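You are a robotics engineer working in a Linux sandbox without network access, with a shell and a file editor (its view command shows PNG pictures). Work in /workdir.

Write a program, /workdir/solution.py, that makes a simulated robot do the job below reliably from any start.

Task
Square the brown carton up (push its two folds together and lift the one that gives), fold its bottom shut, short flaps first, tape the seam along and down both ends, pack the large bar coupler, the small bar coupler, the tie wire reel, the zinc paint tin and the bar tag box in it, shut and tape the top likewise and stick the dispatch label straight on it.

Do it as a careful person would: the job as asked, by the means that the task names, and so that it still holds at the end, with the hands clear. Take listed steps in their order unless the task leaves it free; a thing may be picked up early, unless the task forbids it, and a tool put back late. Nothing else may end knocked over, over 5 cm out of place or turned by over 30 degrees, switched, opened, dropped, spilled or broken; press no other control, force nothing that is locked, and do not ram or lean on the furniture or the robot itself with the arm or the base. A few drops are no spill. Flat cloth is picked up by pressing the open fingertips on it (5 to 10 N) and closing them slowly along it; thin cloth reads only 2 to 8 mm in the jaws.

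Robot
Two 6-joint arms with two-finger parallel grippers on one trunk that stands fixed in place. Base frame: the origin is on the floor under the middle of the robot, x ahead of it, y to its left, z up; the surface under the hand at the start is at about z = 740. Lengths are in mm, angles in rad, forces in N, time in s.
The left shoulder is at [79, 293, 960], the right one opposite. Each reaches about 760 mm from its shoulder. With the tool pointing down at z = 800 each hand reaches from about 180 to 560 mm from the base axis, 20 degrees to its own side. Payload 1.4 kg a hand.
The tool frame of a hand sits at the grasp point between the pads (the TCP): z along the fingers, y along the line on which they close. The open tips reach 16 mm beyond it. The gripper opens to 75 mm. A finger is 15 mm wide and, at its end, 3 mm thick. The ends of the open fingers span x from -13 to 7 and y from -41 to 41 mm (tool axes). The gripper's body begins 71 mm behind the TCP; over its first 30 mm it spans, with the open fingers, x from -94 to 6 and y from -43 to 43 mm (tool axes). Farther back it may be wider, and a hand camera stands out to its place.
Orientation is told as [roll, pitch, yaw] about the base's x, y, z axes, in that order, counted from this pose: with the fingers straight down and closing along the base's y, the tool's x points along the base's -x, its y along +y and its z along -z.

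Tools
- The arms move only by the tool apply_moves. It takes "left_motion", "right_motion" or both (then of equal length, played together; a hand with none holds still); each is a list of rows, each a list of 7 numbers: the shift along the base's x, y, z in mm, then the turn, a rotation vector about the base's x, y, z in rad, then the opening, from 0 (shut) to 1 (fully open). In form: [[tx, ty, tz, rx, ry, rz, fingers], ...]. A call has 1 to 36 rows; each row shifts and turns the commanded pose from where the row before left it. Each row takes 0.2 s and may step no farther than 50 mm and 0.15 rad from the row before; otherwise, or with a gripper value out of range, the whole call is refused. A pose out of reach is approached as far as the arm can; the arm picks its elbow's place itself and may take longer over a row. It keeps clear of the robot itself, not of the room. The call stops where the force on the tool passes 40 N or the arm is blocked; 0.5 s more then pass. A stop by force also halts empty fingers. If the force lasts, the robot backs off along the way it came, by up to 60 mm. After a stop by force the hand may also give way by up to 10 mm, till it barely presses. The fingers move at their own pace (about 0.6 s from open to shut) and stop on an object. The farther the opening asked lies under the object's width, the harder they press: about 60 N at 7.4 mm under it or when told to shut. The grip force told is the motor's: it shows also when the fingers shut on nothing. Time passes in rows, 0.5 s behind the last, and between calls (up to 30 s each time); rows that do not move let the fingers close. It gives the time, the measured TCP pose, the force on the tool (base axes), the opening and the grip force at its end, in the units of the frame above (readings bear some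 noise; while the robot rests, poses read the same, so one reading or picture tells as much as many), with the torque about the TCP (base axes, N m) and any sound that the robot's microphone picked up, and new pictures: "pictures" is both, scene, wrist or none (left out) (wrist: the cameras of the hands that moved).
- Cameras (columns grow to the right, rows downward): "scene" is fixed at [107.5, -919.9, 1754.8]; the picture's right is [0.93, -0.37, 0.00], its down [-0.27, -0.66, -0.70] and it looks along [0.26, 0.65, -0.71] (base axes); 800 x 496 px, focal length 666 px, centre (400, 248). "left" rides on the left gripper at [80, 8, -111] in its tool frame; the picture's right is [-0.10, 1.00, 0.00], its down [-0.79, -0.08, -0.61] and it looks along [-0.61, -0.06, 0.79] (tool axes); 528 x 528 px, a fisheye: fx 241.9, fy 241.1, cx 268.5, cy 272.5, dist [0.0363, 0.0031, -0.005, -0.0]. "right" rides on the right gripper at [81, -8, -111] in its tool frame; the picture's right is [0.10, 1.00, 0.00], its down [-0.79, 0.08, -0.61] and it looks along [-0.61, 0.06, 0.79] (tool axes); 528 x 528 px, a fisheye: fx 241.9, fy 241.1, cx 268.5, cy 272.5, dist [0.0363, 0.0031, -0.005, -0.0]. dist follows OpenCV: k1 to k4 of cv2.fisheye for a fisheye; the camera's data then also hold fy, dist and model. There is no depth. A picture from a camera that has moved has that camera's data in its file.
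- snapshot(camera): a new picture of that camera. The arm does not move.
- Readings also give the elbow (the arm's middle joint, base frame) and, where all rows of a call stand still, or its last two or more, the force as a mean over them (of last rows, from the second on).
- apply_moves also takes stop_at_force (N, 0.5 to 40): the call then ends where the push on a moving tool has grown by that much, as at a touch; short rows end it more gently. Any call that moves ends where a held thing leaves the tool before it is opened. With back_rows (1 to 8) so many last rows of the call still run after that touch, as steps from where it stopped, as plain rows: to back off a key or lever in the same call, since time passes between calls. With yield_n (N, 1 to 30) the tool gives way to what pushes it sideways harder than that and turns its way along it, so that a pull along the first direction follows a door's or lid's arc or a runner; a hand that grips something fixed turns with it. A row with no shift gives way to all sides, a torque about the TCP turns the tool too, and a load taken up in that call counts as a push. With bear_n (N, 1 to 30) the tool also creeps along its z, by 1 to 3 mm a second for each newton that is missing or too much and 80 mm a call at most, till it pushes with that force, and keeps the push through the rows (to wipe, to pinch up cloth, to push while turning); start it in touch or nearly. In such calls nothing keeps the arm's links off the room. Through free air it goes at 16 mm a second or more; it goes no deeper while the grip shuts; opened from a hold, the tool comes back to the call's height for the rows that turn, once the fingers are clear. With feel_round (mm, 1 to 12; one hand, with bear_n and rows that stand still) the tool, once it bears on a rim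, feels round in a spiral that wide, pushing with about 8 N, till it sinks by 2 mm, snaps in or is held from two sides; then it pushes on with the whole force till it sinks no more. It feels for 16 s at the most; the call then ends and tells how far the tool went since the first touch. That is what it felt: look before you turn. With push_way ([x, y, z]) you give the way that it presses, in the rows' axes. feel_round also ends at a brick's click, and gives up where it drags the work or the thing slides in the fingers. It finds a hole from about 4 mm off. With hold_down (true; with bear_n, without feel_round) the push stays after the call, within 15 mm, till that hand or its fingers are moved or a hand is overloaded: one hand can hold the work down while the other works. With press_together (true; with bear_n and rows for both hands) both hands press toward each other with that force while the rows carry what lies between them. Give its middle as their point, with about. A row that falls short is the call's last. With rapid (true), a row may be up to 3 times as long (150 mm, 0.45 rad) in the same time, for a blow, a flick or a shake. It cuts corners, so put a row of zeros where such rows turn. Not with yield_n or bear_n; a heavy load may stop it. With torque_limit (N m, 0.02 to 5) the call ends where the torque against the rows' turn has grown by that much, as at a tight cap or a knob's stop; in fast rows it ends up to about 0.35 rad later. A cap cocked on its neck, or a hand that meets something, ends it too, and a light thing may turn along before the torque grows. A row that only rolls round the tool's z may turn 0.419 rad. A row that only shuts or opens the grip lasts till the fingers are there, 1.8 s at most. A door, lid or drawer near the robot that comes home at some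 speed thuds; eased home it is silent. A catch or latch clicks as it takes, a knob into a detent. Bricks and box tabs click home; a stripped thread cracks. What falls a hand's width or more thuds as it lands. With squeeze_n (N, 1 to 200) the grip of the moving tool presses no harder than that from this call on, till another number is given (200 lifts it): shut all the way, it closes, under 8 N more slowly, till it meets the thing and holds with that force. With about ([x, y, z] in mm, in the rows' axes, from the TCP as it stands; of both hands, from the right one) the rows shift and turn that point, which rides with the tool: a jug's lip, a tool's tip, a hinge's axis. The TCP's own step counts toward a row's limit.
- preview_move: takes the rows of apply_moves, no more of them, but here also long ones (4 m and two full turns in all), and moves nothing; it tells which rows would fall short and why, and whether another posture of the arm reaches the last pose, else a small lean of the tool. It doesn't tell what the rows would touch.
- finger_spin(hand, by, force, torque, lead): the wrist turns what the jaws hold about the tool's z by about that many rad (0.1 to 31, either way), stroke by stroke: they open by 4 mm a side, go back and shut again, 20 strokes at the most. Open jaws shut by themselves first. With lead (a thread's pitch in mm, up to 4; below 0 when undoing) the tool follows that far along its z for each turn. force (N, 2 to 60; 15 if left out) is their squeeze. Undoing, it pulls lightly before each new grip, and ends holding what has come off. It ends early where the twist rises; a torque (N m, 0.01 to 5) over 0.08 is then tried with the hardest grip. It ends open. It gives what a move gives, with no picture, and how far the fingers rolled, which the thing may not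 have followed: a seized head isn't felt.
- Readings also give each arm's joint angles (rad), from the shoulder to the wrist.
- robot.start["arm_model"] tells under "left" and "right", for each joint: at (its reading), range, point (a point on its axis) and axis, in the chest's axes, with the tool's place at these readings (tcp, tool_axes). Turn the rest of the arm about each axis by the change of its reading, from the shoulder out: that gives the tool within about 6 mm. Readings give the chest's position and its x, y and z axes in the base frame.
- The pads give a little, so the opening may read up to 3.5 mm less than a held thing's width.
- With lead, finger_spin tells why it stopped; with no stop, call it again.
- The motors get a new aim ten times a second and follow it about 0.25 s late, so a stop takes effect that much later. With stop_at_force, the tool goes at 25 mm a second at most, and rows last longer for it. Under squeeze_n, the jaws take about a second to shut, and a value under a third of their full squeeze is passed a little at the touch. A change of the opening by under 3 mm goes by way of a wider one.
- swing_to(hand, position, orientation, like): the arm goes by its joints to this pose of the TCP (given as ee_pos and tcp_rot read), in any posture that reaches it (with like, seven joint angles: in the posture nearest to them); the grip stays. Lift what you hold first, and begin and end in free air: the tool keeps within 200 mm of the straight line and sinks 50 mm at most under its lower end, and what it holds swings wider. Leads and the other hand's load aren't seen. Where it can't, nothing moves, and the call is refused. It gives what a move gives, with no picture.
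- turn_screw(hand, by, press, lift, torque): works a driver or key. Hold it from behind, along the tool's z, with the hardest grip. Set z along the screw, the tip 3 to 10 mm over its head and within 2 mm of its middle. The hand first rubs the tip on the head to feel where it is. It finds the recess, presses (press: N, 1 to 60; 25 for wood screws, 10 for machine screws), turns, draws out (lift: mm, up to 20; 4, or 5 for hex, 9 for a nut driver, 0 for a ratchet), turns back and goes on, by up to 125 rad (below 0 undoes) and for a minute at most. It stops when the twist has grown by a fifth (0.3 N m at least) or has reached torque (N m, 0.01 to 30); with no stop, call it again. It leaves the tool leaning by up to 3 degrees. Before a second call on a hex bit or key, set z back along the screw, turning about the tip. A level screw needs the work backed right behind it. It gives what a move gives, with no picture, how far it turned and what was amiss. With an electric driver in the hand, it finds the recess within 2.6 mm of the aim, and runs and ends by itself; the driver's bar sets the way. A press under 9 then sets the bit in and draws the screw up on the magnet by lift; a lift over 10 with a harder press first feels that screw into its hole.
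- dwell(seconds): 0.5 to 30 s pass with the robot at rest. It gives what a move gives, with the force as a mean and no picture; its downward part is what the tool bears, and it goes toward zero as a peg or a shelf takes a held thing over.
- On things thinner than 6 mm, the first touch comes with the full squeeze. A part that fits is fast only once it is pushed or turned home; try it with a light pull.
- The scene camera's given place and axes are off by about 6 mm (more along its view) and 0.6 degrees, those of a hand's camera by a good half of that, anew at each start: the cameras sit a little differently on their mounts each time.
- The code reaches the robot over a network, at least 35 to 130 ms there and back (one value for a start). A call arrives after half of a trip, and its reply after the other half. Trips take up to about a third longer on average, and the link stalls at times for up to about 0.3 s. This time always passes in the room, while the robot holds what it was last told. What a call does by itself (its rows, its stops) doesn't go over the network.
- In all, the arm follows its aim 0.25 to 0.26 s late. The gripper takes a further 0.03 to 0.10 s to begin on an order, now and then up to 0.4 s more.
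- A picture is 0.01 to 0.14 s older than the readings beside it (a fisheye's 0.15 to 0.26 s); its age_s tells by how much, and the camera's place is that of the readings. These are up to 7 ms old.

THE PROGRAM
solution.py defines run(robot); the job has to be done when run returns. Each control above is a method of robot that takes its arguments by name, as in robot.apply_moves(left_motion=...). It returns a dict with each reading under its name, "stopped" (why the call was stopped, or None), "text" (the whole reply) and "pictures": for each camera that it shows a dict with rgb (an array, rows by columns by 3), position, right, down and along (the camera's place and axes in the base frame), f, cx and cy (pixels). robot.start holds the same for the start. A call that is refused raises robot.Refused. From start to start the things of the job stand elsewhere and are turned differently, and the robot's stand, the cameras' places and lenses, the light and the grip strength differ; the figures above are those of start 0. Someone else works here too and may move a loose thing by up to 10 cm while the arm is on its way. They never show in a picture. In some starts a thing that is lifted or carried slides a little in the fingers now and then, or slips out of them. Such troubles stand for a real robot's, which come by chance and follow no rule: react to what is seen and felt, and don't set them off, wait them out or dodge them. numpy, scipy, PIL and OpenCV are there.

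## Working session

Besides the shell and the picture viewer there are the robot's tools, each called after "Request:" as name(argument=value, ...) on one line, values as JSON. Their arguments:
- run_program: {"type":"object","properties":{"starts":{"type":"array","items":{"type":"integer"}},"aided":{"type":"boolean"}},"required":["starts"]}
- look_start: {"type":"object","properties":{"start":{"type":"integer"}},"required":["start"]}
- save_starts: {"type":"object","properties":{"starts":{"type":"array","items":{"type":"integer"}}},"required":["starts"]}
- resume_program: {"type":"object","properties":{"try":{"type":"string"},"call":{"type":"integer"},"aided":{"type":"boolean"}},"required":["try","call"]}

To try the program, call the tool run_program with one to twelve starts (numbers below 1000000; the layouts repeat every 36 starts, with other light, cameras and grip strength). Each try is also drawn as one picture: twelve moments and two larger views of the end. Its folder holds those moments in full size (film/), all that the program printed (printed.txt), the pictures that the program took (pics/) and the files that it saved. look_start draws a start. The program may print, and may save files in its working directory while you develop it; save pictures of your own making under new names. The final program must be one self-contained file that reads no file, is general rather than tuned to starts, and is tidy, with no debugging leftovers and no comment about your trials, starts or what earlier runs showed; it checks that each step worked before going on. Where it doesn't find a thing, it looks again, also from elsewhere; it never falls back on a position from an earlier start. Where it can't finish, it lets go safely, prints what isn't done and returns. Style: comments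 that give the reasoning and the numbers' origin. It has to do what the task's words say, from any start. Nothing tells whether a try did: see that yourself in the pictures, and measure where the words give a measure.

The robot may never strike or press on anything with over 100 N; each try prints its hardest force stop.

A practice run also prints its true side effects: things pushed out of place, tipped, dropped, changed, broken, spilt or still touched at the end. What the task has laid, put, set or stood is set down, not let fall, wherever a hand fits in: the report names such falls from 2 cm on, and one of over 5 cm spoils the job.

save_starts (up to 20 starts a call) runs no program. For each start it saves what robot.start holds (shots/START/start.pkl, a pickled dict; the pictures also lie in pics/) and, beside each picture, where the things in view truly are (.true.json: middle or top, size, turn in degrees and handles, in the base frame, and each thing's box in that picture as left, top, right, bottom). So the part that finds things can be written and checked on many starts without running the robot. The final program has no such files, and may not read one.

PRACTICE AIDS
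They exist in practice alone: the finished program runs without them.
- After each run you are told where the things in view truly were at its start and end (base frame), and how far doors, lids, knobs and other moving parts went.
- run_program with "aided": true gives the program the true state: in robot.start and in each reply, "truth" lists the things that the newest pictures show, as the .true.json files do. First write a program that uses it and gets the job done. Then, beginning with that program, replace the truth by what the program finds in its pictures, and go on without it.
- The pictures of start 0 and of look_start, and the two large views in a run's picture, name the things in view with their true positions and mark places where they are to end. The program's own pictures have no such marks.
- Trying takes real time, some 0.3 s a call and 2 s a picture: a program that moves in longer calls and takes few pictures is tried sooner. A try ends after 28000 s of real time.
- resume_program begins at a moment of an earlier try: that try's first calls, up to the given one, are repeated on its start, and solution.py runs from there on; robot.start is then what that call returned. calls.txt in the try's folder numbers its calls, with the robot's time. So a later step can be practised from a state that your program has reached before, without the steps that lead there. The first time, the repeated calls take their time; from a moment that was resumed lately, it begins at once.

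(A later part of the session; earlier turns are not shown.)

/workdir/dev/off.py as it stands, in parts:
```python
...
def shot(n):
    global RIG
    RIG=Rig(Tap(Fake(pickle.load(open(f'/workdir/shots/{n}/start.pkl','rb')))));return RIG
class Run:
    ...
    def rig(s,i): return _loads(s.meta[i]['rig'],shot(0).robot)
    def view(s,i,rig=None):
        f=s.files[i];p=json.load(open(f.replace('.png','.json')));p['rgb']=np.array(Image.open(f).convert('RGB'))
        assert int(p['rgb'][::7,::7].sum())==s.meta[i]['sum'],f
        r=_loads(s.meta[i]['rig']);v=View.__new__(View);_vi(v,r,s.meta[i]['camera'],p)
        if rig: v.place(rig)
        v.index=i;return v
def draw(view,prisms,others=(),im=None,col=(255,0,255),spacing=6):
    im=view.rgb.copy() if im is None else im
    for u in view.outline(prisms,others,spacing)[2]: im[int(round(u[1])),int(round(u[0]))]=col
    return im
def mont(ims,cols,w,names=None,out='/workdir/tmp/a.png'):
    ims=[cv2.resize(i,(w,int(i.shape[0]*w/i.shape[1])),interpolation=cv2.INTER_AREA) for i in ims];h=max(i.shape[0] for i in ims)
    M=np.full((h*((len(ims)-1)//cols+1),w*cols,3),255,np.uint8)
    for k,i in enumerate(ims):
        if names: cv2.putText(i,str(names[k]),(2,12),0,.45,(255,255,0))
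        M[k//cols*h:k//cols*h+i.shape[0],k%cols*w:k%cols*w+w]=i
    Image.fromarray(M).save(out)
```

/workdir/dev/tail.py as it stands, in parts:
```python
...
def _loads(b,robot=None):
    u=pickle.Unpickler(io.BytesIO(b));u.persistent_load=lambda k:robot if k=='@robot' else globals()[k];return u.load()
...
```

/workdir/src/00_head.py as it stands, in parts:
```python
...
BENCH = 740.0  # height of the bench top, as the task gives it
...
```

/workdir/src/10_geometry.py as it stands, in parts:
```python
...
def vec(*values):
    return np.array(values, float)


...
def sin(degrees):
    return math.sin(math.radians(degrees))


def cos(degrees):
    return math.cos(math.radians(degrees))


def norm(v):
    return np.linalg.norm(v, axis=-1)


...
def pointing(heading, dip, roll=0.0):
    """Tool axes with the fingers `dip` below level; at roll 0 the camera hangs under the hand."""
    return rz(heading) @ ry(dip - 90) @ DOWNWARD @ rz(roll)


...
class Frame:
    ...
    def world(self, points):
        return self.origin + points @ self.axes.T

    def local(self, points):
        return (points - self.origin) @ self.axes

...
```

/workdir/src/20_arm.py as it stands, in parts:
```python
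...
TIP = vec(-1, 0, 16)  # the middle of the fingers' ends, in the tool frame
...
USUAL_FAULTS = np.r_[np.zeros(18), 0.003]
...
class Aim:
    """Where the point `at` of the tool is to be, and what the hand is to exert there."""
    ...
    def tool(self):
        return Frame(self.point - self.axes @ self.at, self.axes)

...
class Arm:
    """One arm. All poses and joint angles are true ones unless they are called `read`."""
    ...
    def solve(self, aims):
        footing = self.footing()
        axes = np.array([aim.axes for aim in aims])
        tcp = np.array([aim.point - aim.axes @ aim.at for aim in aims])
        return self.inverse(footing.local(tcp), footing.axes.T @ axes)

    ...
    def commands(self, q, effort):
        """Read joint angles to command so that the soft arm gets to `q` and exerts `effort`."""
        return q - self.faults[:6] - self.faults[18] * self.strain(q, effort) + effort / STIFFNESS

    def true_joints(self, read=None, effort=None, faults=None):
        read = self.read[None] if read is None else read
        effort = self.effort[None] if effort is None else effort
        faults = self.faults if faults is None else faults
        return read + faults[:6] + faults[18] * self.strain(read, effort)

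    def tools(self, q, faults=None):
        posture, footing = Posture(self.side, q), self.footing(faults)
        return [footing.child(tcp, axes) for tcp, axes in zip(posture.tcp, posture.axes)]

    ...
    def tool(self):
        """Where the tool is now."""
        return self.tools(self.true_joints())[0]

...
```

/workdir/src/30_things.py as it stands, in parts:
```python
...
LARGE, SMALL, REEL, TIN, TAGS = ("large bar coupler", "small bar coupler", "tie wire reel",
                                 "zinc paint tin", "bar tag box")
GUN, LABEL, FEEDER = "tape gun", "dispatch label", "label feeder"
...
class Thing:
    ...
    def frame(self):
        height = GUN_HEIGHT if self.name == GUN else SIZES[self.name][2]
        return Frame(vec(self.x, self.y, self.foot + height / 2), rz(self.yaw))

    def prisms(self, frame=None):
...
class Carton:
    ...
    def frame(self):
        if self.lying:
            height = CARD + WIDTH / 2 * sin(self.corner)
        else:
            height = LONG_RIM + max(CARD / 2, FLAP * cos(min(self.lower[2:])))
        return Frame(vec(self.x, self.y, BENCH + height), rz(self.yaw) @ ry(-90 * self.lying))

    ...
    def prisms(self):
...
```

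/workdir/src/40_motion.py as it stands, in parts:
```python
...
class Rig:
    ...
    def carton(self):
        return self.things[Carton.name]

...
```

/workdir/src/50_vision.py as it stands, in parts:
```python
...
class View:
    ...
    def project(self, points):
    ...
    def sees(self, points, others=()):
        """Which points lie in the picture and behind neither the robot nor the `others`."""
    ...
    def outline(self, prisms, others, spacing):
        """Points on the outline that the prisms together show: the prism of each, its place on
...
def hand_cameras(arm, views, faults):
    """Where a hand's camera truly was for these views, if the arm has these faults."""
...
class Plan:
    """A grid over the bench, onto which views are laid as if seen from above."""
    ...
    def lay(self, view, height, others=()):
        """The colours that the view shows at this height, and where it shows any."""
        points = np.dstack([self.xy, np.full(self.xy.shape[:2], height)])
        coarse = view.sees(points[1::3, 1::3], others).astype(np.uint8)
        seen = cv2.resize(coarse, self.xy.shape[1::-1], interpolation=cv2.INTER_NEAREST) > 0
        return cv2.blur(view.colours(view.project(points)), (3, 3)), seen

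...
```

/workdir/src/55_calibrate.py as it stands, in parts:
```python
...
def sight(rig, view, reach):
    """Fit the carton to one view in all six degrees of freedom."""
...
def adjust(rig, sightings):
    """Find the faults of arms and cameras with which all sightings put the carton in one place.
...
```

```bash
cd /workdir; for i in 0 1 2 3; do cat runs/051_start$i/out.txt; done; cat > tmp/t2.py <<'E'
exec(open('/workdir/dev/off.py').read())
r=Run('051_start0');rig=_loads(r.log['cps'][1][2],shot(0).robot)
vs=[r.view(i,rig) for i in range(len(r.meta))]
mont([draw(v,rig.carton.prisms()) for v in vs if v.camera!='scene'],9,220,names=[f'{v.index}{v.camera[0]}' for v in vs if v.camera!='scene'])
E
python3 tmp/t2.py
```

```text
== 0 calibrate call 0 t 0.0 pics 0 cpu 1 wall 0
12 [0.8 0.8 1.3 1.4 1.  0.5 0.3 0.4 0.7 0.7 0.3 0.2]
28 [0.8 1.1 0.8 2.  1.  0.5 0.6 0.6 1.6 0.9 0.5 0.6 0.5 0.5 0.6 1.2 1.3 1.  0.5 1.  0.6 0.4 0.6 0.6 0.3 0.2 0.2 0.1]
40 [1.1 1.6 1.  1.8 1.2 0.5 0.5 0.7 1.3 0.6 0.8 0.6 1.1 0.7 0.7 0.5 0.5 0.5 0.7 0.6 0.9 1.4 0.9 0.7 1.  0.7 0.5 0.6 0.8 0.8 1.  0.5 0.6 0.7 0.3 0.2 0.2 0.2 0.2 0.3]
== 1 END call 57 t 62.4 pics 40 cpu 9 wall 165
== 0 calibrate call 0 t 0.0 pics 0 cpu 0 wall 0
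12 [0.7 8.2 0.6 0.7 0.8 0.6 0.8 0.6 0.6 0.4 0.3 0.4]
28 [0.4 8.2 0.7 0.8 0.7 0.4 0.4 1.3 0.6 0.7 0.9 0.8 0.5 0.8 0.5 0.5 0.6 0.7 0.9 0.6 1.2 1.  0.6 0.8 0.3 0.4 0.2 0.3]
40 [0.4 8.2 0.8 0.6 0.7 0.5 0.5 1.5 0.5 0.6 1.  0.8 0.5 0.5 0.5 0.7 1.3 0.6 0.8 0.5 0.5 0.5 0.6 1.  0.6 1.1 1.1 0.6 0.8 0.4 0.4 1.1 1.2 0.7 0.2 0.3 0.3 0.2 0.2 0.2]
== 1 END call 57 t 69.8 pics 40 cpu 9 wall 176
== 0 calibrate call 0 t 0.0 pics 0 cpu 0 wall 0
12 [1.1 1.7 0.7 0.8 1.  0.5 0.9 0.9 0.9 0.6 0.4 0.4]
28 [1.5 1.4 0.4 2.3 0.5 0.6 0.6 0.7 1.5 0.7 1.  1.3 0.7 0.9 0.6 1.  0.7 1.5 0.7 1.3 0.7 0.5 0.8 0.7 0.3 0.3 0.3 0.4]
40 [1.5 1.5 0.5 2.2 0.5 0.6 0.6 0.6 1.5 0.9 1.  1.4 0.8 0.4 0.6 0.5 1.3 0.8 0.9 0.5 1.  0.8 1.4 0.6 1.3 0.6 0.4 0.8 0.8 0.9 0.6 0.7 0.6 0.3 0.3 0.2 0.2 0.4 0.1 0.2]
== 1 END call 57 t 75.9 pics 40 cpu 9 wall 186
== 0 calibrate call 0 t 0.0 pics 0 cpu 0 wall 0
12 [0.6 0.9 0.8 0.6 0.7 0.9 0.5 0.7 0.4 0.4 0.4 0.4]
28 [0.7 0.4 1.1 0.7 1.7 1.2 1.5 0.5 0.7 0.8 0.8 0.9 0.8 0.5 0.9 1.  1.  0.8 0.4 0.9 1.3 0.3 0.5 1.  0.3 0.2 0.3 0.2]
40 [0.7 0.6 1.2 0.7 1.4 1.5 1.6 0.6 0.8 1.1 0.7 0.8 0.8 1.9 0.8 1.  0.7 0.9 0.5 0.7 0.9 0.8 1.  0.8 0.8 2.  0.7 0.5 1.  0.7 1.8 0.7 2.4 1.3 0.3 0.2 0.3 0.2 0.2 0.1]
== 1 END call 57 t 73.4 pics 40 cpu 9 wall 176
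```

View /workdir/tmp/a.png

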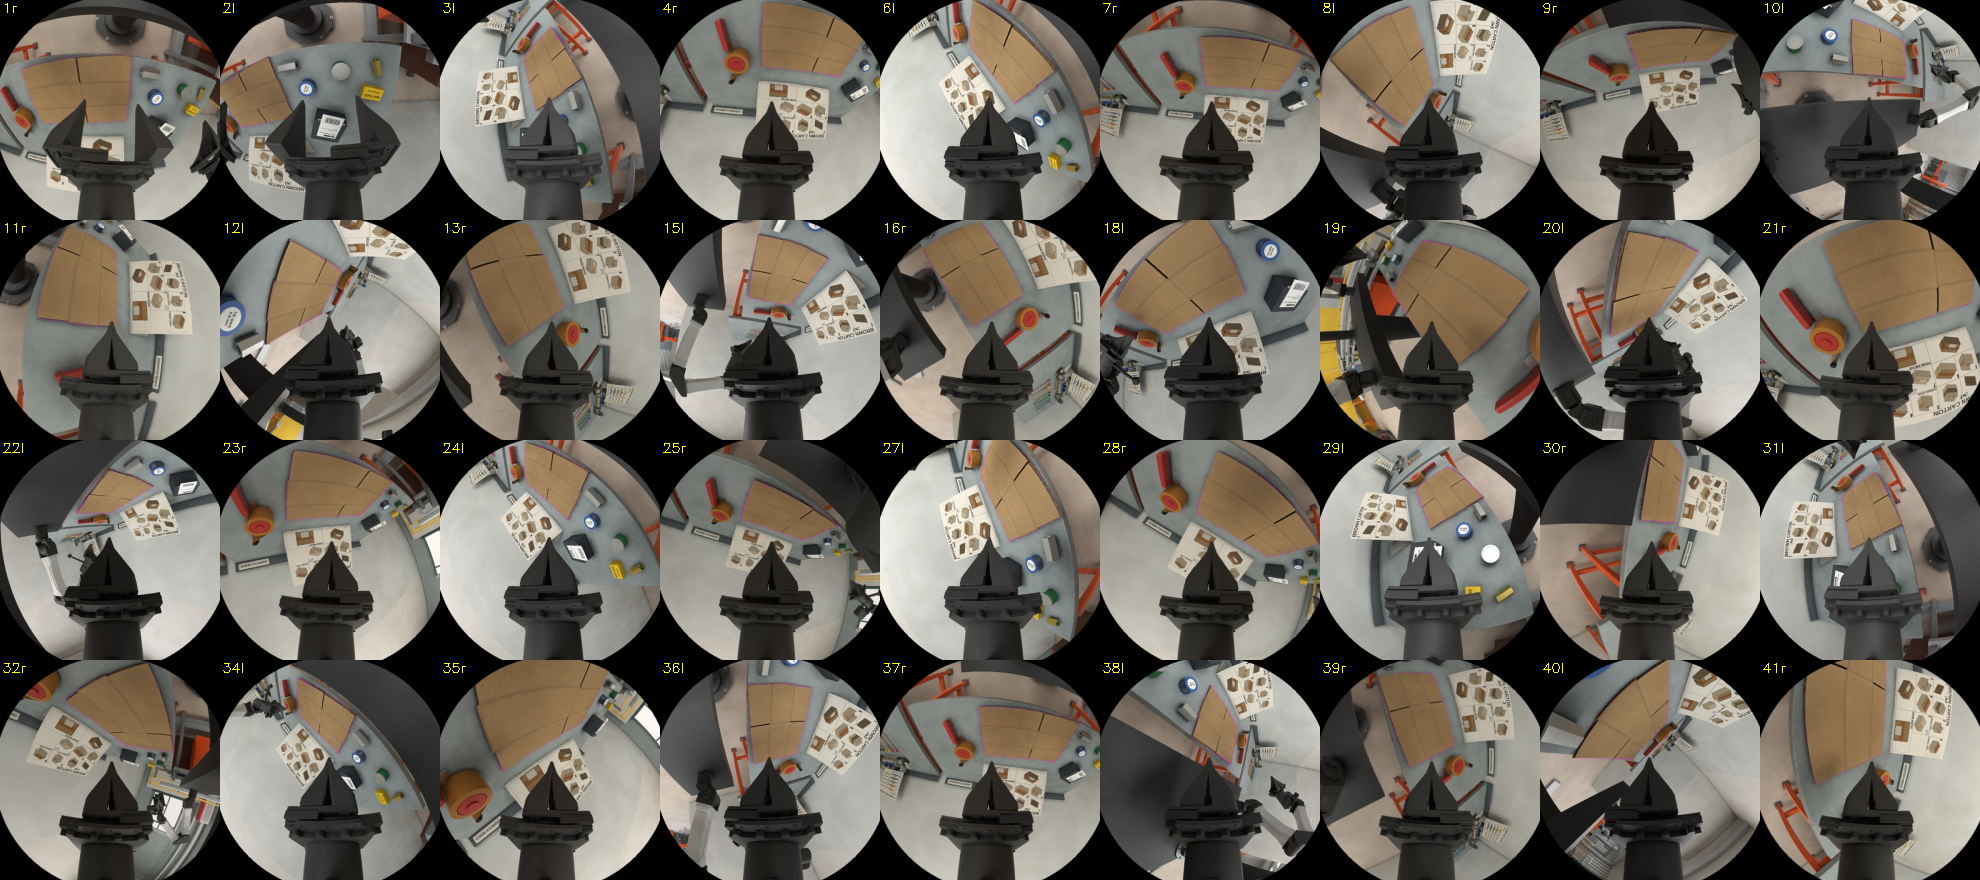

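```bash
cd /workdir; cat > tmp/t2.py <<'E'
exec(open('/workdir/dev/off.py').read())
def work(rig,arm):
    c=rig.carton;d=np.random.default_rng(1).uniform;aims=[]
    for _ in range(600):
        aims.append(Aim(c.frame(d(0,200),arm.side*d(-50,250),d(-100,100)),pointing(c.yaw-arm.side*d(0,100),d(0,90),d(-100,100))))
    q,s=arm.solve(aims);return [a for a,x in zip(aims,s) if x>.1]
for n in range(4):
    r=Run(f'051_start{n}');rig=_loads(r.log['cps'][1][2],shot(0).robot)
    T=r.log['truth'];t=T.get('brown carton');c=rig.carton
    if t: print(n,'err',vec(c.x,c.y)-vec(*t['centre'][:2])-85*vec(cos(t['yaw']),sin(t['yaw'])),c.yaw-t['yaw']-90)
    for a in rig.arms: print(np.degrees(a.faults[:6]),a.faults[6:9],np.degrees(a.faults[9:12]),a.faults[12:15],np.degrees(a.faults[15:18]),a.faults[18]*1000)
    vs=[r.view(i,rig) for i in range(len(r.meta))]
    S=[sight(rig,v,10) for v in vs];S=[s for s in S if s]
    m=adjust(rig,S);m=adjust(rig,S);print('misfit',np.median(m),m.max())
    W={a.name:work(rig,a) for a in rig.arms};RD={}
    for a in rig.arms:
        q=a.solve(W[a.name])[0];RD[a.name]=a.commands(q,np.zeros_like(q))
    ref=rig.carton.frame
    rnd=np.random.default_rng(0)
    for k in (5,7,9,12):
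        E=[]
        for rep in range(5):
            sub=[s for s in S if s.view.camera=='scene'][:1]
            for h in('left','right'):
                l=[s for s in S if s.view.camera==h];sub+=[l[i] for i in (range(k) if rep==0 else rnd.permutation(len(l))[:k])]
            g=_loads(r.log['cps'][1][2],rig.robot)
            for a in g.arms:a.faults=USUAL_FAULTS.copy()
            adjust(g,sub);adjust(g,sub)
            e=[]
            for a in g.arms:
                p=np.array([t(*TIP) for t in a.tools(a.true_joints(RD[a.name],np.zeros_like(RD[a.name])))])
                e.append(np.sqrt((norm(g.carton.frame.local(p)-ref.local(np.array([x.point for x in W[a.name]])))**2).mean()))
            E.append(e)
        print(k,np.array(E).T.ravel())
E
python3 tmp/t2.py
```

```text
0 err [ 0.1 -1.7] -0.5988985380158027
[ 0.3  0.6 -0.3 -0.3  0.1 -0.4] [ 2.8  0.7 -0.9] [ 0.1 -0.7 -0. ] [-7.   1.9 -0.2] [-0.1 -0.3 -0.1] 1.600873320034467
[-0.3 -0.6 -0.5 -1.5 -0.1  1.3] [-6.1  0.5 -3.7] [ 0.1 -0.2 -0. ] [-1.3  0.7 -0.2] [ 0.1  0.1 -0. ] 2.5377164481461345
misfit 0.6876329868558254 1.948965971875142
5 [3.9 1.8 1.9 2.6 1.  1.3 2.1 2.3 1.2 1.1]
7 [1.5 1.  1.7 2.  1.7 1.7 1.  1.2 2.2 1.6]
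9 [1.9 0.8 0.9 1.  1.  1.1 0.7 0.7 0.8 0.7]
12 [0.7 0.6 0.9 0.9 0.4 0.7 0.6 0.9 0.7 0.9]
1 err [-4.6  0.2] -0.31487724142905904
[ 0.   0.3 -0.   1.2 -0.9 -1.2] [ 4.4  2.2 -1.2] [ 0.2 -0.5  0. ] [ 0.9 -1.7 -1.3] [ 0.1 -0.2  0.1] 1.571995597260997
[-0.5 -0.4  0.7  1.5 -1.2 -0.3] [ 5.5  1.3 -1.1] [-0.1 -0.6 -0. ] [-3.4  2.9 -3.2] [-0.3  0.  -0.1] 2.7143558507223244
misfit 0.5904000465384018 1.5963917192718606
5 [2.7 2.6 3.8 3.5 2.2 1.5 3.3 3.5 2.3 3.8]
7 [1.  2.5 0.4 1.  1.1 1.4 1.9 1.  1.9 0.6]
9 [1.1 0.8 0.6 1.  1.2 0.7 0.9 0.5 0.6 0.8]
12 [0.4 0.8 0.5 1.  1.3 0.4 1.  0.6 0.5 0.7]
2 err [0.2 1.2] -0.29395798379273685
[ 0.   0.7 -0.4  1.8 -1.3 -1. ] [11.4  4.2 -2.7] [ 0.3 -1.  -0. ] [-1.6 -1.6 -1.2] [0.1 0.2 0.1] 3.639695088271082
[-0.1 -0.   0.  -0.5  0.2 -3.8] [ 0.1  5.3 -1.7] [ 0.1 -0.8 -0. ] [ 4.  -4.7 -3.1] [-0.4  0.   0.1] 3.0979771053787055
misfit 0.6796576381342385 2.300842034742532
5 [2.4 2.7 1.9 1.8 3.4 4.4 4.9 1.  1.9 5.1]
7 [1.7 1.6 2.2 1.6 1.9 2.1 2.1 1.3 3.6 1.3]
9 [1.  1.5 1.1 1.8 1.1 1.4 1.3 1.7 1.8 1. ]
12 [1.  1.3 1.1 1.2 1.  0.7 1.5 0.7 0.7 0.3]
3 err [-0.2  3.2] 0.10811097816693405
[-0.3 -0.4 -0.3 -0.5 -1.  -0.7] [-2.2  2.4 -1.2] [0.1 0.  0. ] [ 3.   0.3 -5.4] [-0.3  0.1  0. ] 2.9068241345736108
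[-0.7 -0.3  0.5  2.  -2.3 -1.3] [12.4  1.7  1.1] [-0.2 -0.  -0. ] [-1.7  2.4  1.2] [ 0.2 -0.3 -0.1] 2.9104294982929977
misfit 0.7612006381479046 2.7064750564914437
5 [3.3 4.1 2.8 3.1 3.  1.6 2.6 3.6 1.9 3.2]
7 [1.  3.  1.7 0.8 2.1 1.5 3.4 2.9 1.8 1.5]
9 [0.5 0.4 0.8 1.4 1.2 0.3 1.1 0.9 0.9 1.5]
12 [0.6 0.6 0.6 0.8 0.7 1.  1.3 1.1 2.2 0.8]
```

```bash
cd /workdir; cat > tmp/t2.py <<'E'
exec(open('/workdir/dev/off.py').read())
ims=[]
for n in range(4):
    r=Run(f'051_start{n}');rig=_loads(r.log['cps'][1][2],shot(0).robot)
    for a in rig.arms:
        vs=[r.view(i,rig) for i in range(3,len(r.meta)) if r.meta[i]['camera']==a.name]
        im=np.percentile(np.array([v.rgb for v in vs]),70,axis=0).astype(np.uint8)
        v=vs[0];rd,ef,g=v.stance[a.name];tool=a.tools(a.true_joints(rd,ef))[0]
        P=np.array([(-5,0,16),(6,0,16)]);u=v.project(tool.world(P))
        b=Arm(a.name);v.frame=hand_cameras(b,[v],b.faults)[0];u0=v.project(b.tools(b.true_joints(rd,ef))[0].world(P))
        c=np.round(u0[0]).astype(int);K=8
        cr=cv2.resize(im[c[1]-15:c[1]+35,c[0]-22:c[0]+22],None,fx=K,fy=K,interpolation=cv2.INTER_CUBIC)
        for uu,col in((u,(255,0,0)),(u0,(0,255,0))):
            for p in uu: cv2.circle(cr,(int((p[0]-c[0]+22.5)*K),int((p[1]-c[1]+15.5)*K)),4,col,-1)
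        ims.append(cr)
mont(ims,8,200)
E
python3 tmp/t2.py
```

```text
(no output)
```

View /workdir/tmp/a.png

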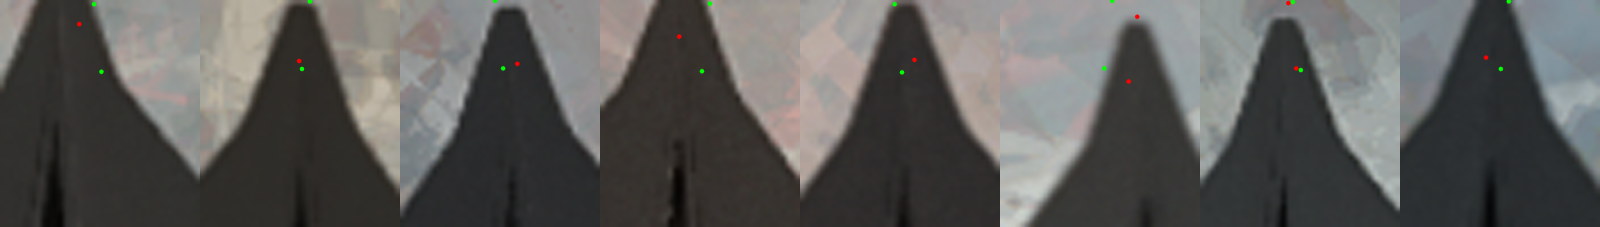

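```bash
cd /workdir
cat > tmp/t2.py <<'E'
exec(open('/workdir/dev/off.py').read())
ims=[]
for n in range(4):
    r=Run(f'051_start{n}');rig=_loads(r.log['cps'][1][2],shot(0).robot)
    vs=[r.view(i,rig) for i in range(25)]
    plan=Plan((100,-850),(900,520),2.5)
    for h in (0,28):
        C=[]
        for v in vs:
            pts=np.dstack([plan.xy,np.full(plan.xy.shape[:2],BENCH+h)]);u=v.project(pts).astype(np.float32)
            c=cv2.remap(v.rgb,u[...,0],u[...,1],1).astype(np.float32);s=plan.lay(v,BENCH+h)[1];c[~s]=np.nan;C.append(c)
        ims.append(np.nan_to_num(np.nanmedian(C,0)).astype(np.uint8)[::-1,::-1].copy())
mont(ims,4,500)
E
python3 tmp/t2.py 2>&1 | grep -v -i warn
```

```text
  ims.append(np.nan_to_num(np.nanmedian(C,0)).astype(np.uint8)[::-1,::-1].copy())
```

View /workdir/tmp/a.png

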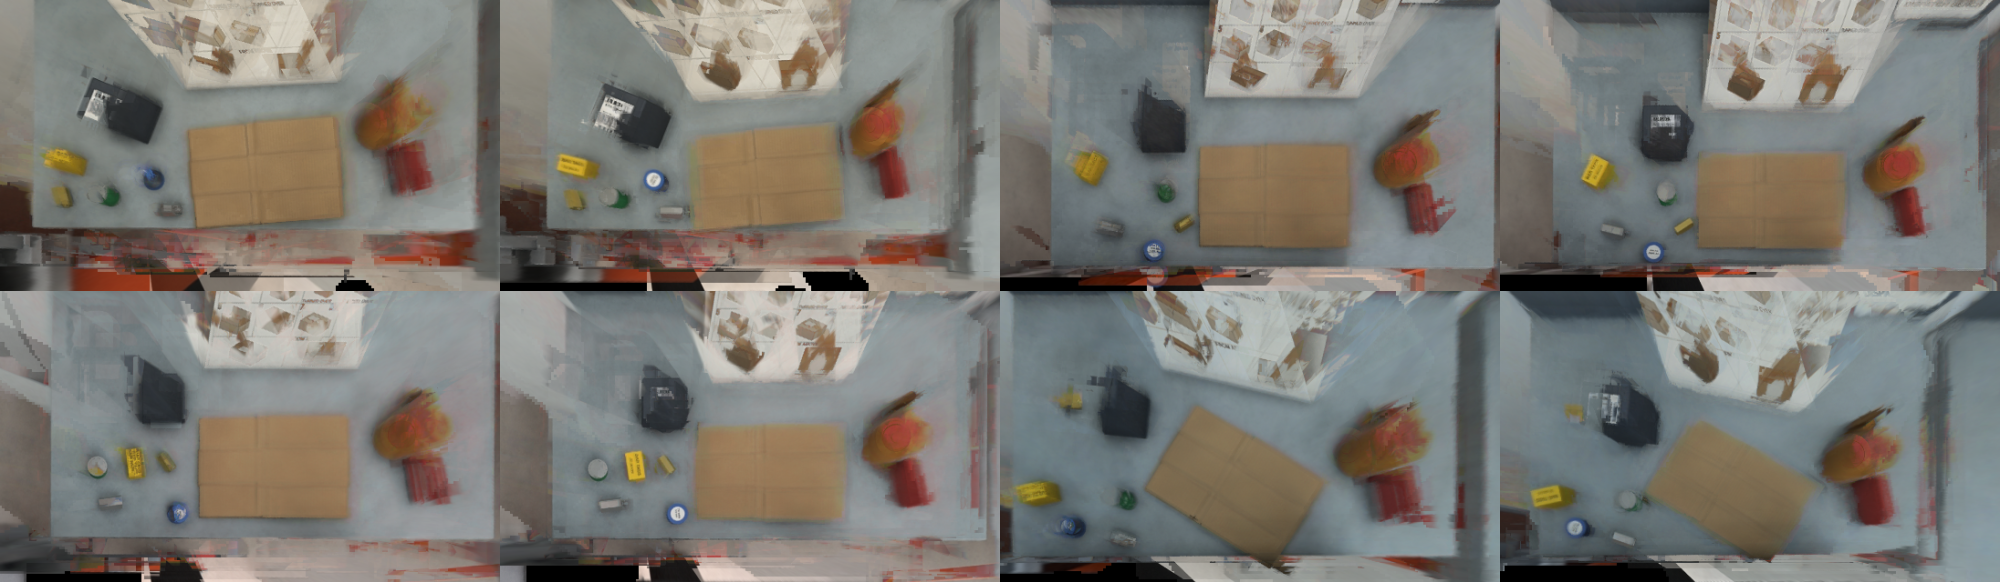

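```bash
cd /workdir; cat >> dev/off.py <<'E'
def true_thing(T,name):
    t=T.get(name)
    if not t: return None
    off={LARGE:90,SMALL:90,TAGS:0,REEL:0,TIN:0,FEEDER:-90,LABEL:-90,GUN:0}[name]
    return Thing(name,t['centre'][0],t['centre'][1],t['yaw']+off,t['foot_top_z'][0])
def crop(v,p,mm,im=None,out=120):
    u=v.project(p);h=mm*v.lens['f']/norm(p-v.frame.origin);k=out/2/h
    return cv2.warpAffine(v.rgb if im is None else im,np.array([[k,0,out/2-k*u[0]],[0,k,out/2-k*u[1]]]),(out,out),flags=cv2.INTER_CUBIC),(lambda px:(px-u)*k+out/2)
def cropdraw(v,prisms,mm,out=120,others=(),spacing=8,centre=None):
    im,f=crop(v,prisms[0].frame.origin if centre is None else centre,mm,out=out)
    for u in f(v.outline(prisms,others,spacing)[2]): cv2.circle(im,(int(round(u[0])),int(round(u[1]))),1 if out>150 else 0,(255,0,255),-1)
    return im
E
cat > tmp/t2.py <<'E'
exec(open('/workdir/dev/off.py').read())
ims=[]
for n in range(4):
    r=Run(f'051_start{n}');rig=_loads(r.log['cps'][1][2],shot(0).robot)
    vs=[r.view(i,rig) for i in range(len(r.meta))]
    print(r.log['truth'].get(GUN))
    for name,k in ((LARGE,4),(SMALL,2),(TIN,2),(REEL,1),(TAGS,1),(FEEDER,2)):
        t=true_thing(r.log['truth'],name);p=t.frame.origin
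        g=sorted([v for v in vs if v.sees(p[None])[0]],key=lambda v:norm(p-v.frame.origin))[:k]
        ims+=[cropdraw(v,t.prisms(),55 if name!=FEEDER else 120,150) for v in g]
mont(ims,12,150)
E
python3 tmp/t2.py 2>&1 | grep -v -i warn
```

```text
None
None
None
None
```

View /workdir/tmp/a.png

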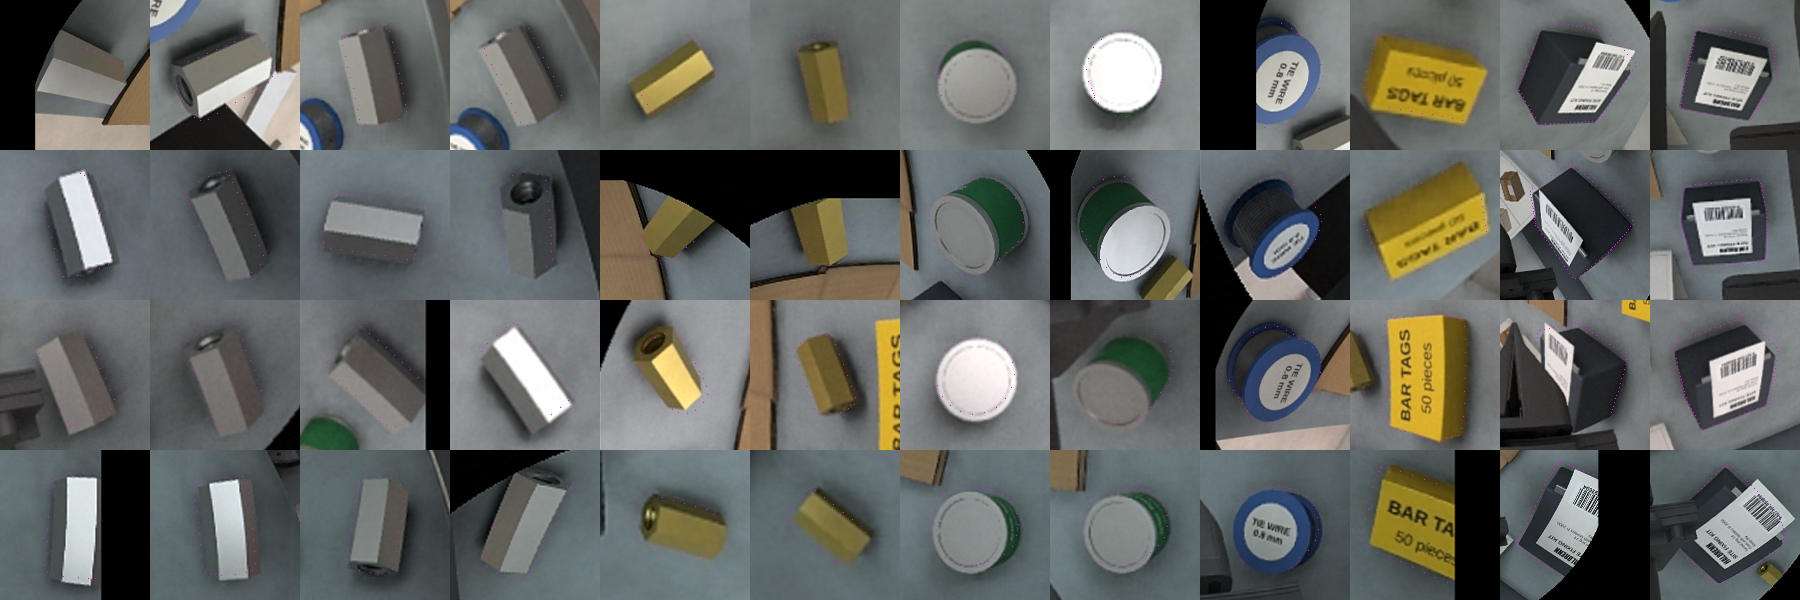

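```bash
cd /workdir; for p in 9 10 12 14 15 16 18; do echo "#### p$p"; cat dev/p$p.py; done
```

```text
#### p9
def lw(d):
    d.snap('scene');d.state(); return d.T.get('left wall',{}).get('now',0)
def exp(d):
    RL=Rx(-33)@Ry(-10)@DOWN; RR=Rx(33)@Ry(-10)@DOWN; X=432
    def wp(p,R,F=(0,0,0)): return (at(p,R),R,0,W(F,R@TIP))
    def both(l,r,v=20,**k): 
        o=d.play({'left':d.line('left',[l],v),'right':d.line('right',[r],v)},**k);tips(d);return o
    d.play({'left':d.jline('left',at([X,-5,820],RL),RL,0),'right':d.jline('right',at([X,-455,820],RR),RR,0)})
    both(wp([X,-5,748],RL),wp([X,-455,748],RR))
    both(wp([X,-5,740],RL,(0,0,-3)),wp([X,-455,740],RR,(0,0,-3)),4)
    zl=tip(d,'left')[2];zr=tip(d,'right')[2]
    z=zr+7
    both(wp([X,-22,zl],RL,(0,0,-1)),wp([X,-450,z],RR),5)
    for i in range(2):
        z+=zr+7-tip(d,'right')[2]
        both(wp([X,-24,zl],RL,(0,0,-1)),wp([X,-446+4*i,z],RR),5)
    both(wp([X,-26,zl],RL,(0,-3,-2)),wp([X,-432,z],RR,(0,3,0)),5);lw(d)
    both(wp([X,-26,zl],RL,(0,-6,-3)),wp([X,-432,z],RR,(0,6,0)),5);lw(d)
    for f in(6,9,12,15,18,21):
        both(wp([X,-26,zl],RL,(0,-f,-3)),wp([X,-432,z+25],RR,(0,f,.5-f*.075)),5);wait(d,1)
        if lw(d)>6: break
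    d.snap('left','right')
#### p10
def lw(d):
    d.snap('scene');d.state(); return d.T.get('left wall',{}).get('now',0)
def exp(d):
    RL=Rx(-33)@Ry(-10)@DOWN; RR=Rx(33)@Ry(-10)@DOWN; X=432
    def wp(p,R,F=(0,0,0)): return (at(p,R),R,0,W(F,R@TIP))
    def both(l,r,v=20,**k): 
        o=d.play({'left':d.line('left',l,v),'right':d.line('right',r,v)},**k);tips(d);return o
    def arc(t,f):
        t=math.radians(t); C=np.array([X,-262-170*math.cos(t),743.5+170*math.sin(t)]); u=unit([X,-25,743.5]-C)
        return wp([X,-26,738],Rx(-max(0,math.degrees(t)-88))@RL,(0,-f*u[1]*.7,-2)),wp(C,Rx(math.degrees(t)*.1)@RR,u*f)
    t0=11
    for t,f in((20,8),(35,6),(50,5),(70,4),(90,4),(105,4),(120,4)):
        w=[arc(x,f) for x in np.linspace(t0,t,4)[1:]];t0=t
        both([a for a,b in w],[b for a,b in w],8);wait(d,1);lw(d)
    d.snap('left','right')
#### p12
def cone(s,p,i=32): return Ry(-p)@Rx(s*(90-i))@DOWN
def exp(d):
    X=432
    def A(a,f=2.5,up=1.5): return wp([X,-265+240*cs(a),741+240*sn(a)],Rx(-33-a*.5)@Ry(-10)@DOWN,(0,-f,up))
    C=lambda F:wp([X,-262,914],Rx(40)@Ry(-10)@DOWN,F)
    mv(d,[A(0,2.5,0)],[C((0,0,-5))]);lw(d)
    for a in(15,30,48):
        mv(d,[A(x,2.5-a*.02,1.5-a*.02) for x in np.linspace(a-12,a,5)],v=10);lw(d)
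    mv(d,[A(x,1,0) for x in np.linspace(45,3,12)],v=12);lw(d)
    mv(d,[wp([X,5,830],cone(-1,60))],[wp([X,-275,935],cone(1,40))]);lw(d)
    mv(d,None,[wp([X,-310,920],cone(1,50)),wp([X,-300,830],cone(1,60))]);lw(d)
#### p14
def lev(s,p,i=40): return Ry(50-p)@axes(cone(s,50,i)[:,2],y=[0,0,s])
def exp(d):
    X=432
    def A(a,f=2.5,up=1.5): return wp([X,-265+240*cs(a),741+240*sn(a)],Rx(-33-a*.6)@Ry(-10)@DOWN,(0,-f,up))
    C=lambda F:wp([X,-262,914],Rx(40)@Ry(-10)@DOWN,F)
    mv(d,[A(0,2.5,0)],[C((0,0,-5))])
    mv(d,[A(a,2.5-a*.02,1.5-a*.01) for a in np.linspace(3,50,18)],v=14);lw(d)
    mv(d,[A(x,1,0) for x in np.linspace(47,2,16)],v=22)
    mv(d,[wp([X,-5,790],lev(-1,50))],[wp([X,-296,910],Rx(40)@Ry(-10)@DOWN,(0,0,-.5)),wp([X,-325,930],cone(1,30))],v=8)
    mv(d,None,[wp([X,-365,910],lev(1,50)),wp([X,-355,850],lev(1,50)),wp([X,-320,790],lev(1,50))]);lw(d)
    l,r=cen(d,'left wall',[460,-30,828]),cen(d,'right wall',[460,-274,828]);need(d,lambda:ang(d,'right wall')>68);l[1]+=8;r[1]+=8;print(l,r)
    def H(x,z,p,f,up=.55,o=0): return wp([l[0]+x,l[1]+o,z],lev(-1,p),(0,-f,up)),wp([r[0]+x,r[1]-o,z],lev(1,p),(0,f,up))
    def go(*h,v=12): mv(d,[a for a,b in h],[b for a,b in h],v=v);lw(d)
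    go(H(-35,779,55,0,0,8))
    go(H(-35,779,55,1,0),H(-35,779,55,2,0),H(-35,779,55,2.5,0))
    def T(a): return H(-35-min(a,65)*.95+max(0,a-65)*3,740+172*sn(a)+38*cs(a),55-min(a,50)*.6,2.5)
    for a in(20,45,70,90): go(*[T(x) for x in np.linspace(a-15,a,4)])
    need(d,lambda:d.T['brown carton']['tilt']>80)
    go(H(-22,908,25,2.5,0),H(-22,908,25,0,0,0),H(-22,908,25,0,0,25))
    l,r=cen(d,'left wall',[440,-30,876]),cen(d,'right wall',[440,-274,876]);print(l,r)
    def S(a,f=0,o=0):
        out=[]
        for s,c in((-1,l),(1,r)):
            R=Rz(s*(70 if s<0 else 65))@Ry(-(65-max(0,a-60)*.42))@DOWN
            n=np.array([0,s*cs(a),-sn(a)])
            out.append(wp(np.array([c[0],c[1]+2*s,923.5])+60*np.array([0,s*sn(a),cs(a)])-n*(5+o),R,n*f))
        return out
    go(S(0,0,25),v=25)
    for a in(30,60,90,125): go(*[S(x) for x in np.linspace(a-25,a,4)]);wait(d,1)
    go(S(100),S(70,0,10));d.snap('left','right')
#### p15
def lev(s,p,i=40): return Ry(50-p)@axes(cone(s,50,i)[:,2],y=[0,0,s])
def exp(d):
    def H(x,a,f,up=.55,o=0,dz=0):
        z=740+172*sn(a)+45*cs(a)+dz;p=55-min(a,50)*.6;e=12
        return wp([460+x-e*sn(a),-37+o,z-e*cs(a)-2],lev(-1,p),(0,-f,up)),wp([463+x+e*sn(a),-280-o,z+e*cs(a)],lev(1,p),(0,f,up))
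    def go(*h,v=12): mv(d,[a for a,b in h],[b for a,b in h],v=v);lw(d)
    go(H(-35,0,0,0,12))
    go(H(-35,0,1,0),H(-35,0,2,0),H(-35,0,3,0))
    def T(a): return H(-35-min(a,65)*.95+max(0,a-65)*3,a,3)
    for a in(20,45,70,90):
        go(*[T(x) for x in np.linspace(a-15,a,4)]);need(d,lambda:d.T['brown carton']['tilt']>a-35)
    need(d,lambda:d.T['brown carton']['tilt']>75)
    go(H(-22,90,3,0,dz=-4),H(-22,90,0,0,0,-4),H(-22,90,0,0,25))
    l,r=cen(d,'left wall',[440,-30,876]),cen(d,'right wall',[440,-274,876]);print(l,r)
    def S(a,f=0,o=0):
        out=[]
        for s,c in((-1,l),(1,r)):
            R=Rz(s*(70 if s<0 else 65))@Ry(-(65-max(0,a-60)*.42))@DOWN
            n=np.array([0,s*cs(a),-sn(a)])
            out.append(wp(np.array([c[0],c[1]+2*s,923.5])+60*np.array([0,s*sn(a),cs(a)])-n*(5+o),R,n*f))
        return out
    go(S(0,0,25),v=25)
    for a in(30,60,90,125): go(*[S(x) for x in np.linspace(a-25,a,4)]);wait(d,1)
    go(S(100),S(70,0,10));d.snap('left','right')
#### p16
def lev(s,p,i=40): return Ry(50-p)@axes(cone(s,50,i)[:,2],y=[0,0,s])
def exp(d):
    def go(*h,v=12): mv(d,[a for a,b in h],[b for a,b in h],v=v);lw(d)
    def H(x,f,o=0,up=0,sk=9): return wp([x-sk,-39+o,876],lev(-1,50),(0,-f,up)),wp([x+sk,-282-o,876],lev(1,50),(0,f,up))
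    go(H(500,0,25),H(547,0,15),v=25)
    go(H(547,1),H(547,2.5),H(547,2.5,0,.4))
    go(H(450,2.5,0,.4,0))
    go(H(450,0,0,0,0),H(450,0,25,0,0))
    l,r=cen(d,'left wall',[450,-39,876]),cen(d,'right wall',[450,-282,876]);print(l,r)
    def S(a,f=0,o=0):
        out=[]
        for s,c in((-1,l),(1,r)):
            R=Rz(s*(70 if s<0 else 65))@Ry(-(65-max(0,a-60)*.42))@DOWN
            n=np.array([0,s*cs(a),-sn(a)])
            out.append(wp(np.array([c[0],c[1]+2*s,923.5])+60*np.array([0,s*sn(a),cs(a)])-n*(5+o),R,n*f))
        return out
    go(S(0,0,25),v=25)
    for a in(30,60,90): go(*[S(x) for x in np.linspace(a-25,a,4)]);wait(d,1)
    go(S(60),S(30,0,10))
    go(S(60),S(80),S(100),S(110),S(125));wait(d,1)
    go(S(100),S(70),S(40,0,10));d.snap('left','right')
#### p18
def exp(d):
    B,Y=frame(d,[452.5,-162.5,927,8.3])
    def go(*h,v=12): mv(d,[a for a,b in h],[b for a,b in h],v=v);lw(d)
    def S(a,f=0,o=0,r=62):
        out=[]
        for h,s in(('left',-1),('right',1)):
            R=Y@Rz(s*90)@Ry(-min(60,170-a))@DOWN
            n=Y@np.array([0,s*cs(a),-sn(a)])
            out.append(wn(h,B(-20,-s*(120-r*sn(a)),r*cs(a)-3.5)-n*(5+o),R,n*f))
        return out
    go(S(50,0,5),S(70,1),S(90,2),S(110,3),S(125,3.5))
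    for a in(140,155,168): go(*[S(x,x*.028) for x in np.linspace(a-10,a,3)])
    d.snap('left','right')
    go(*[S(x,max(0,(x-90)*.05)) for x in np.linspace(160,60,11)],v=20);d.snap('left','right')
```

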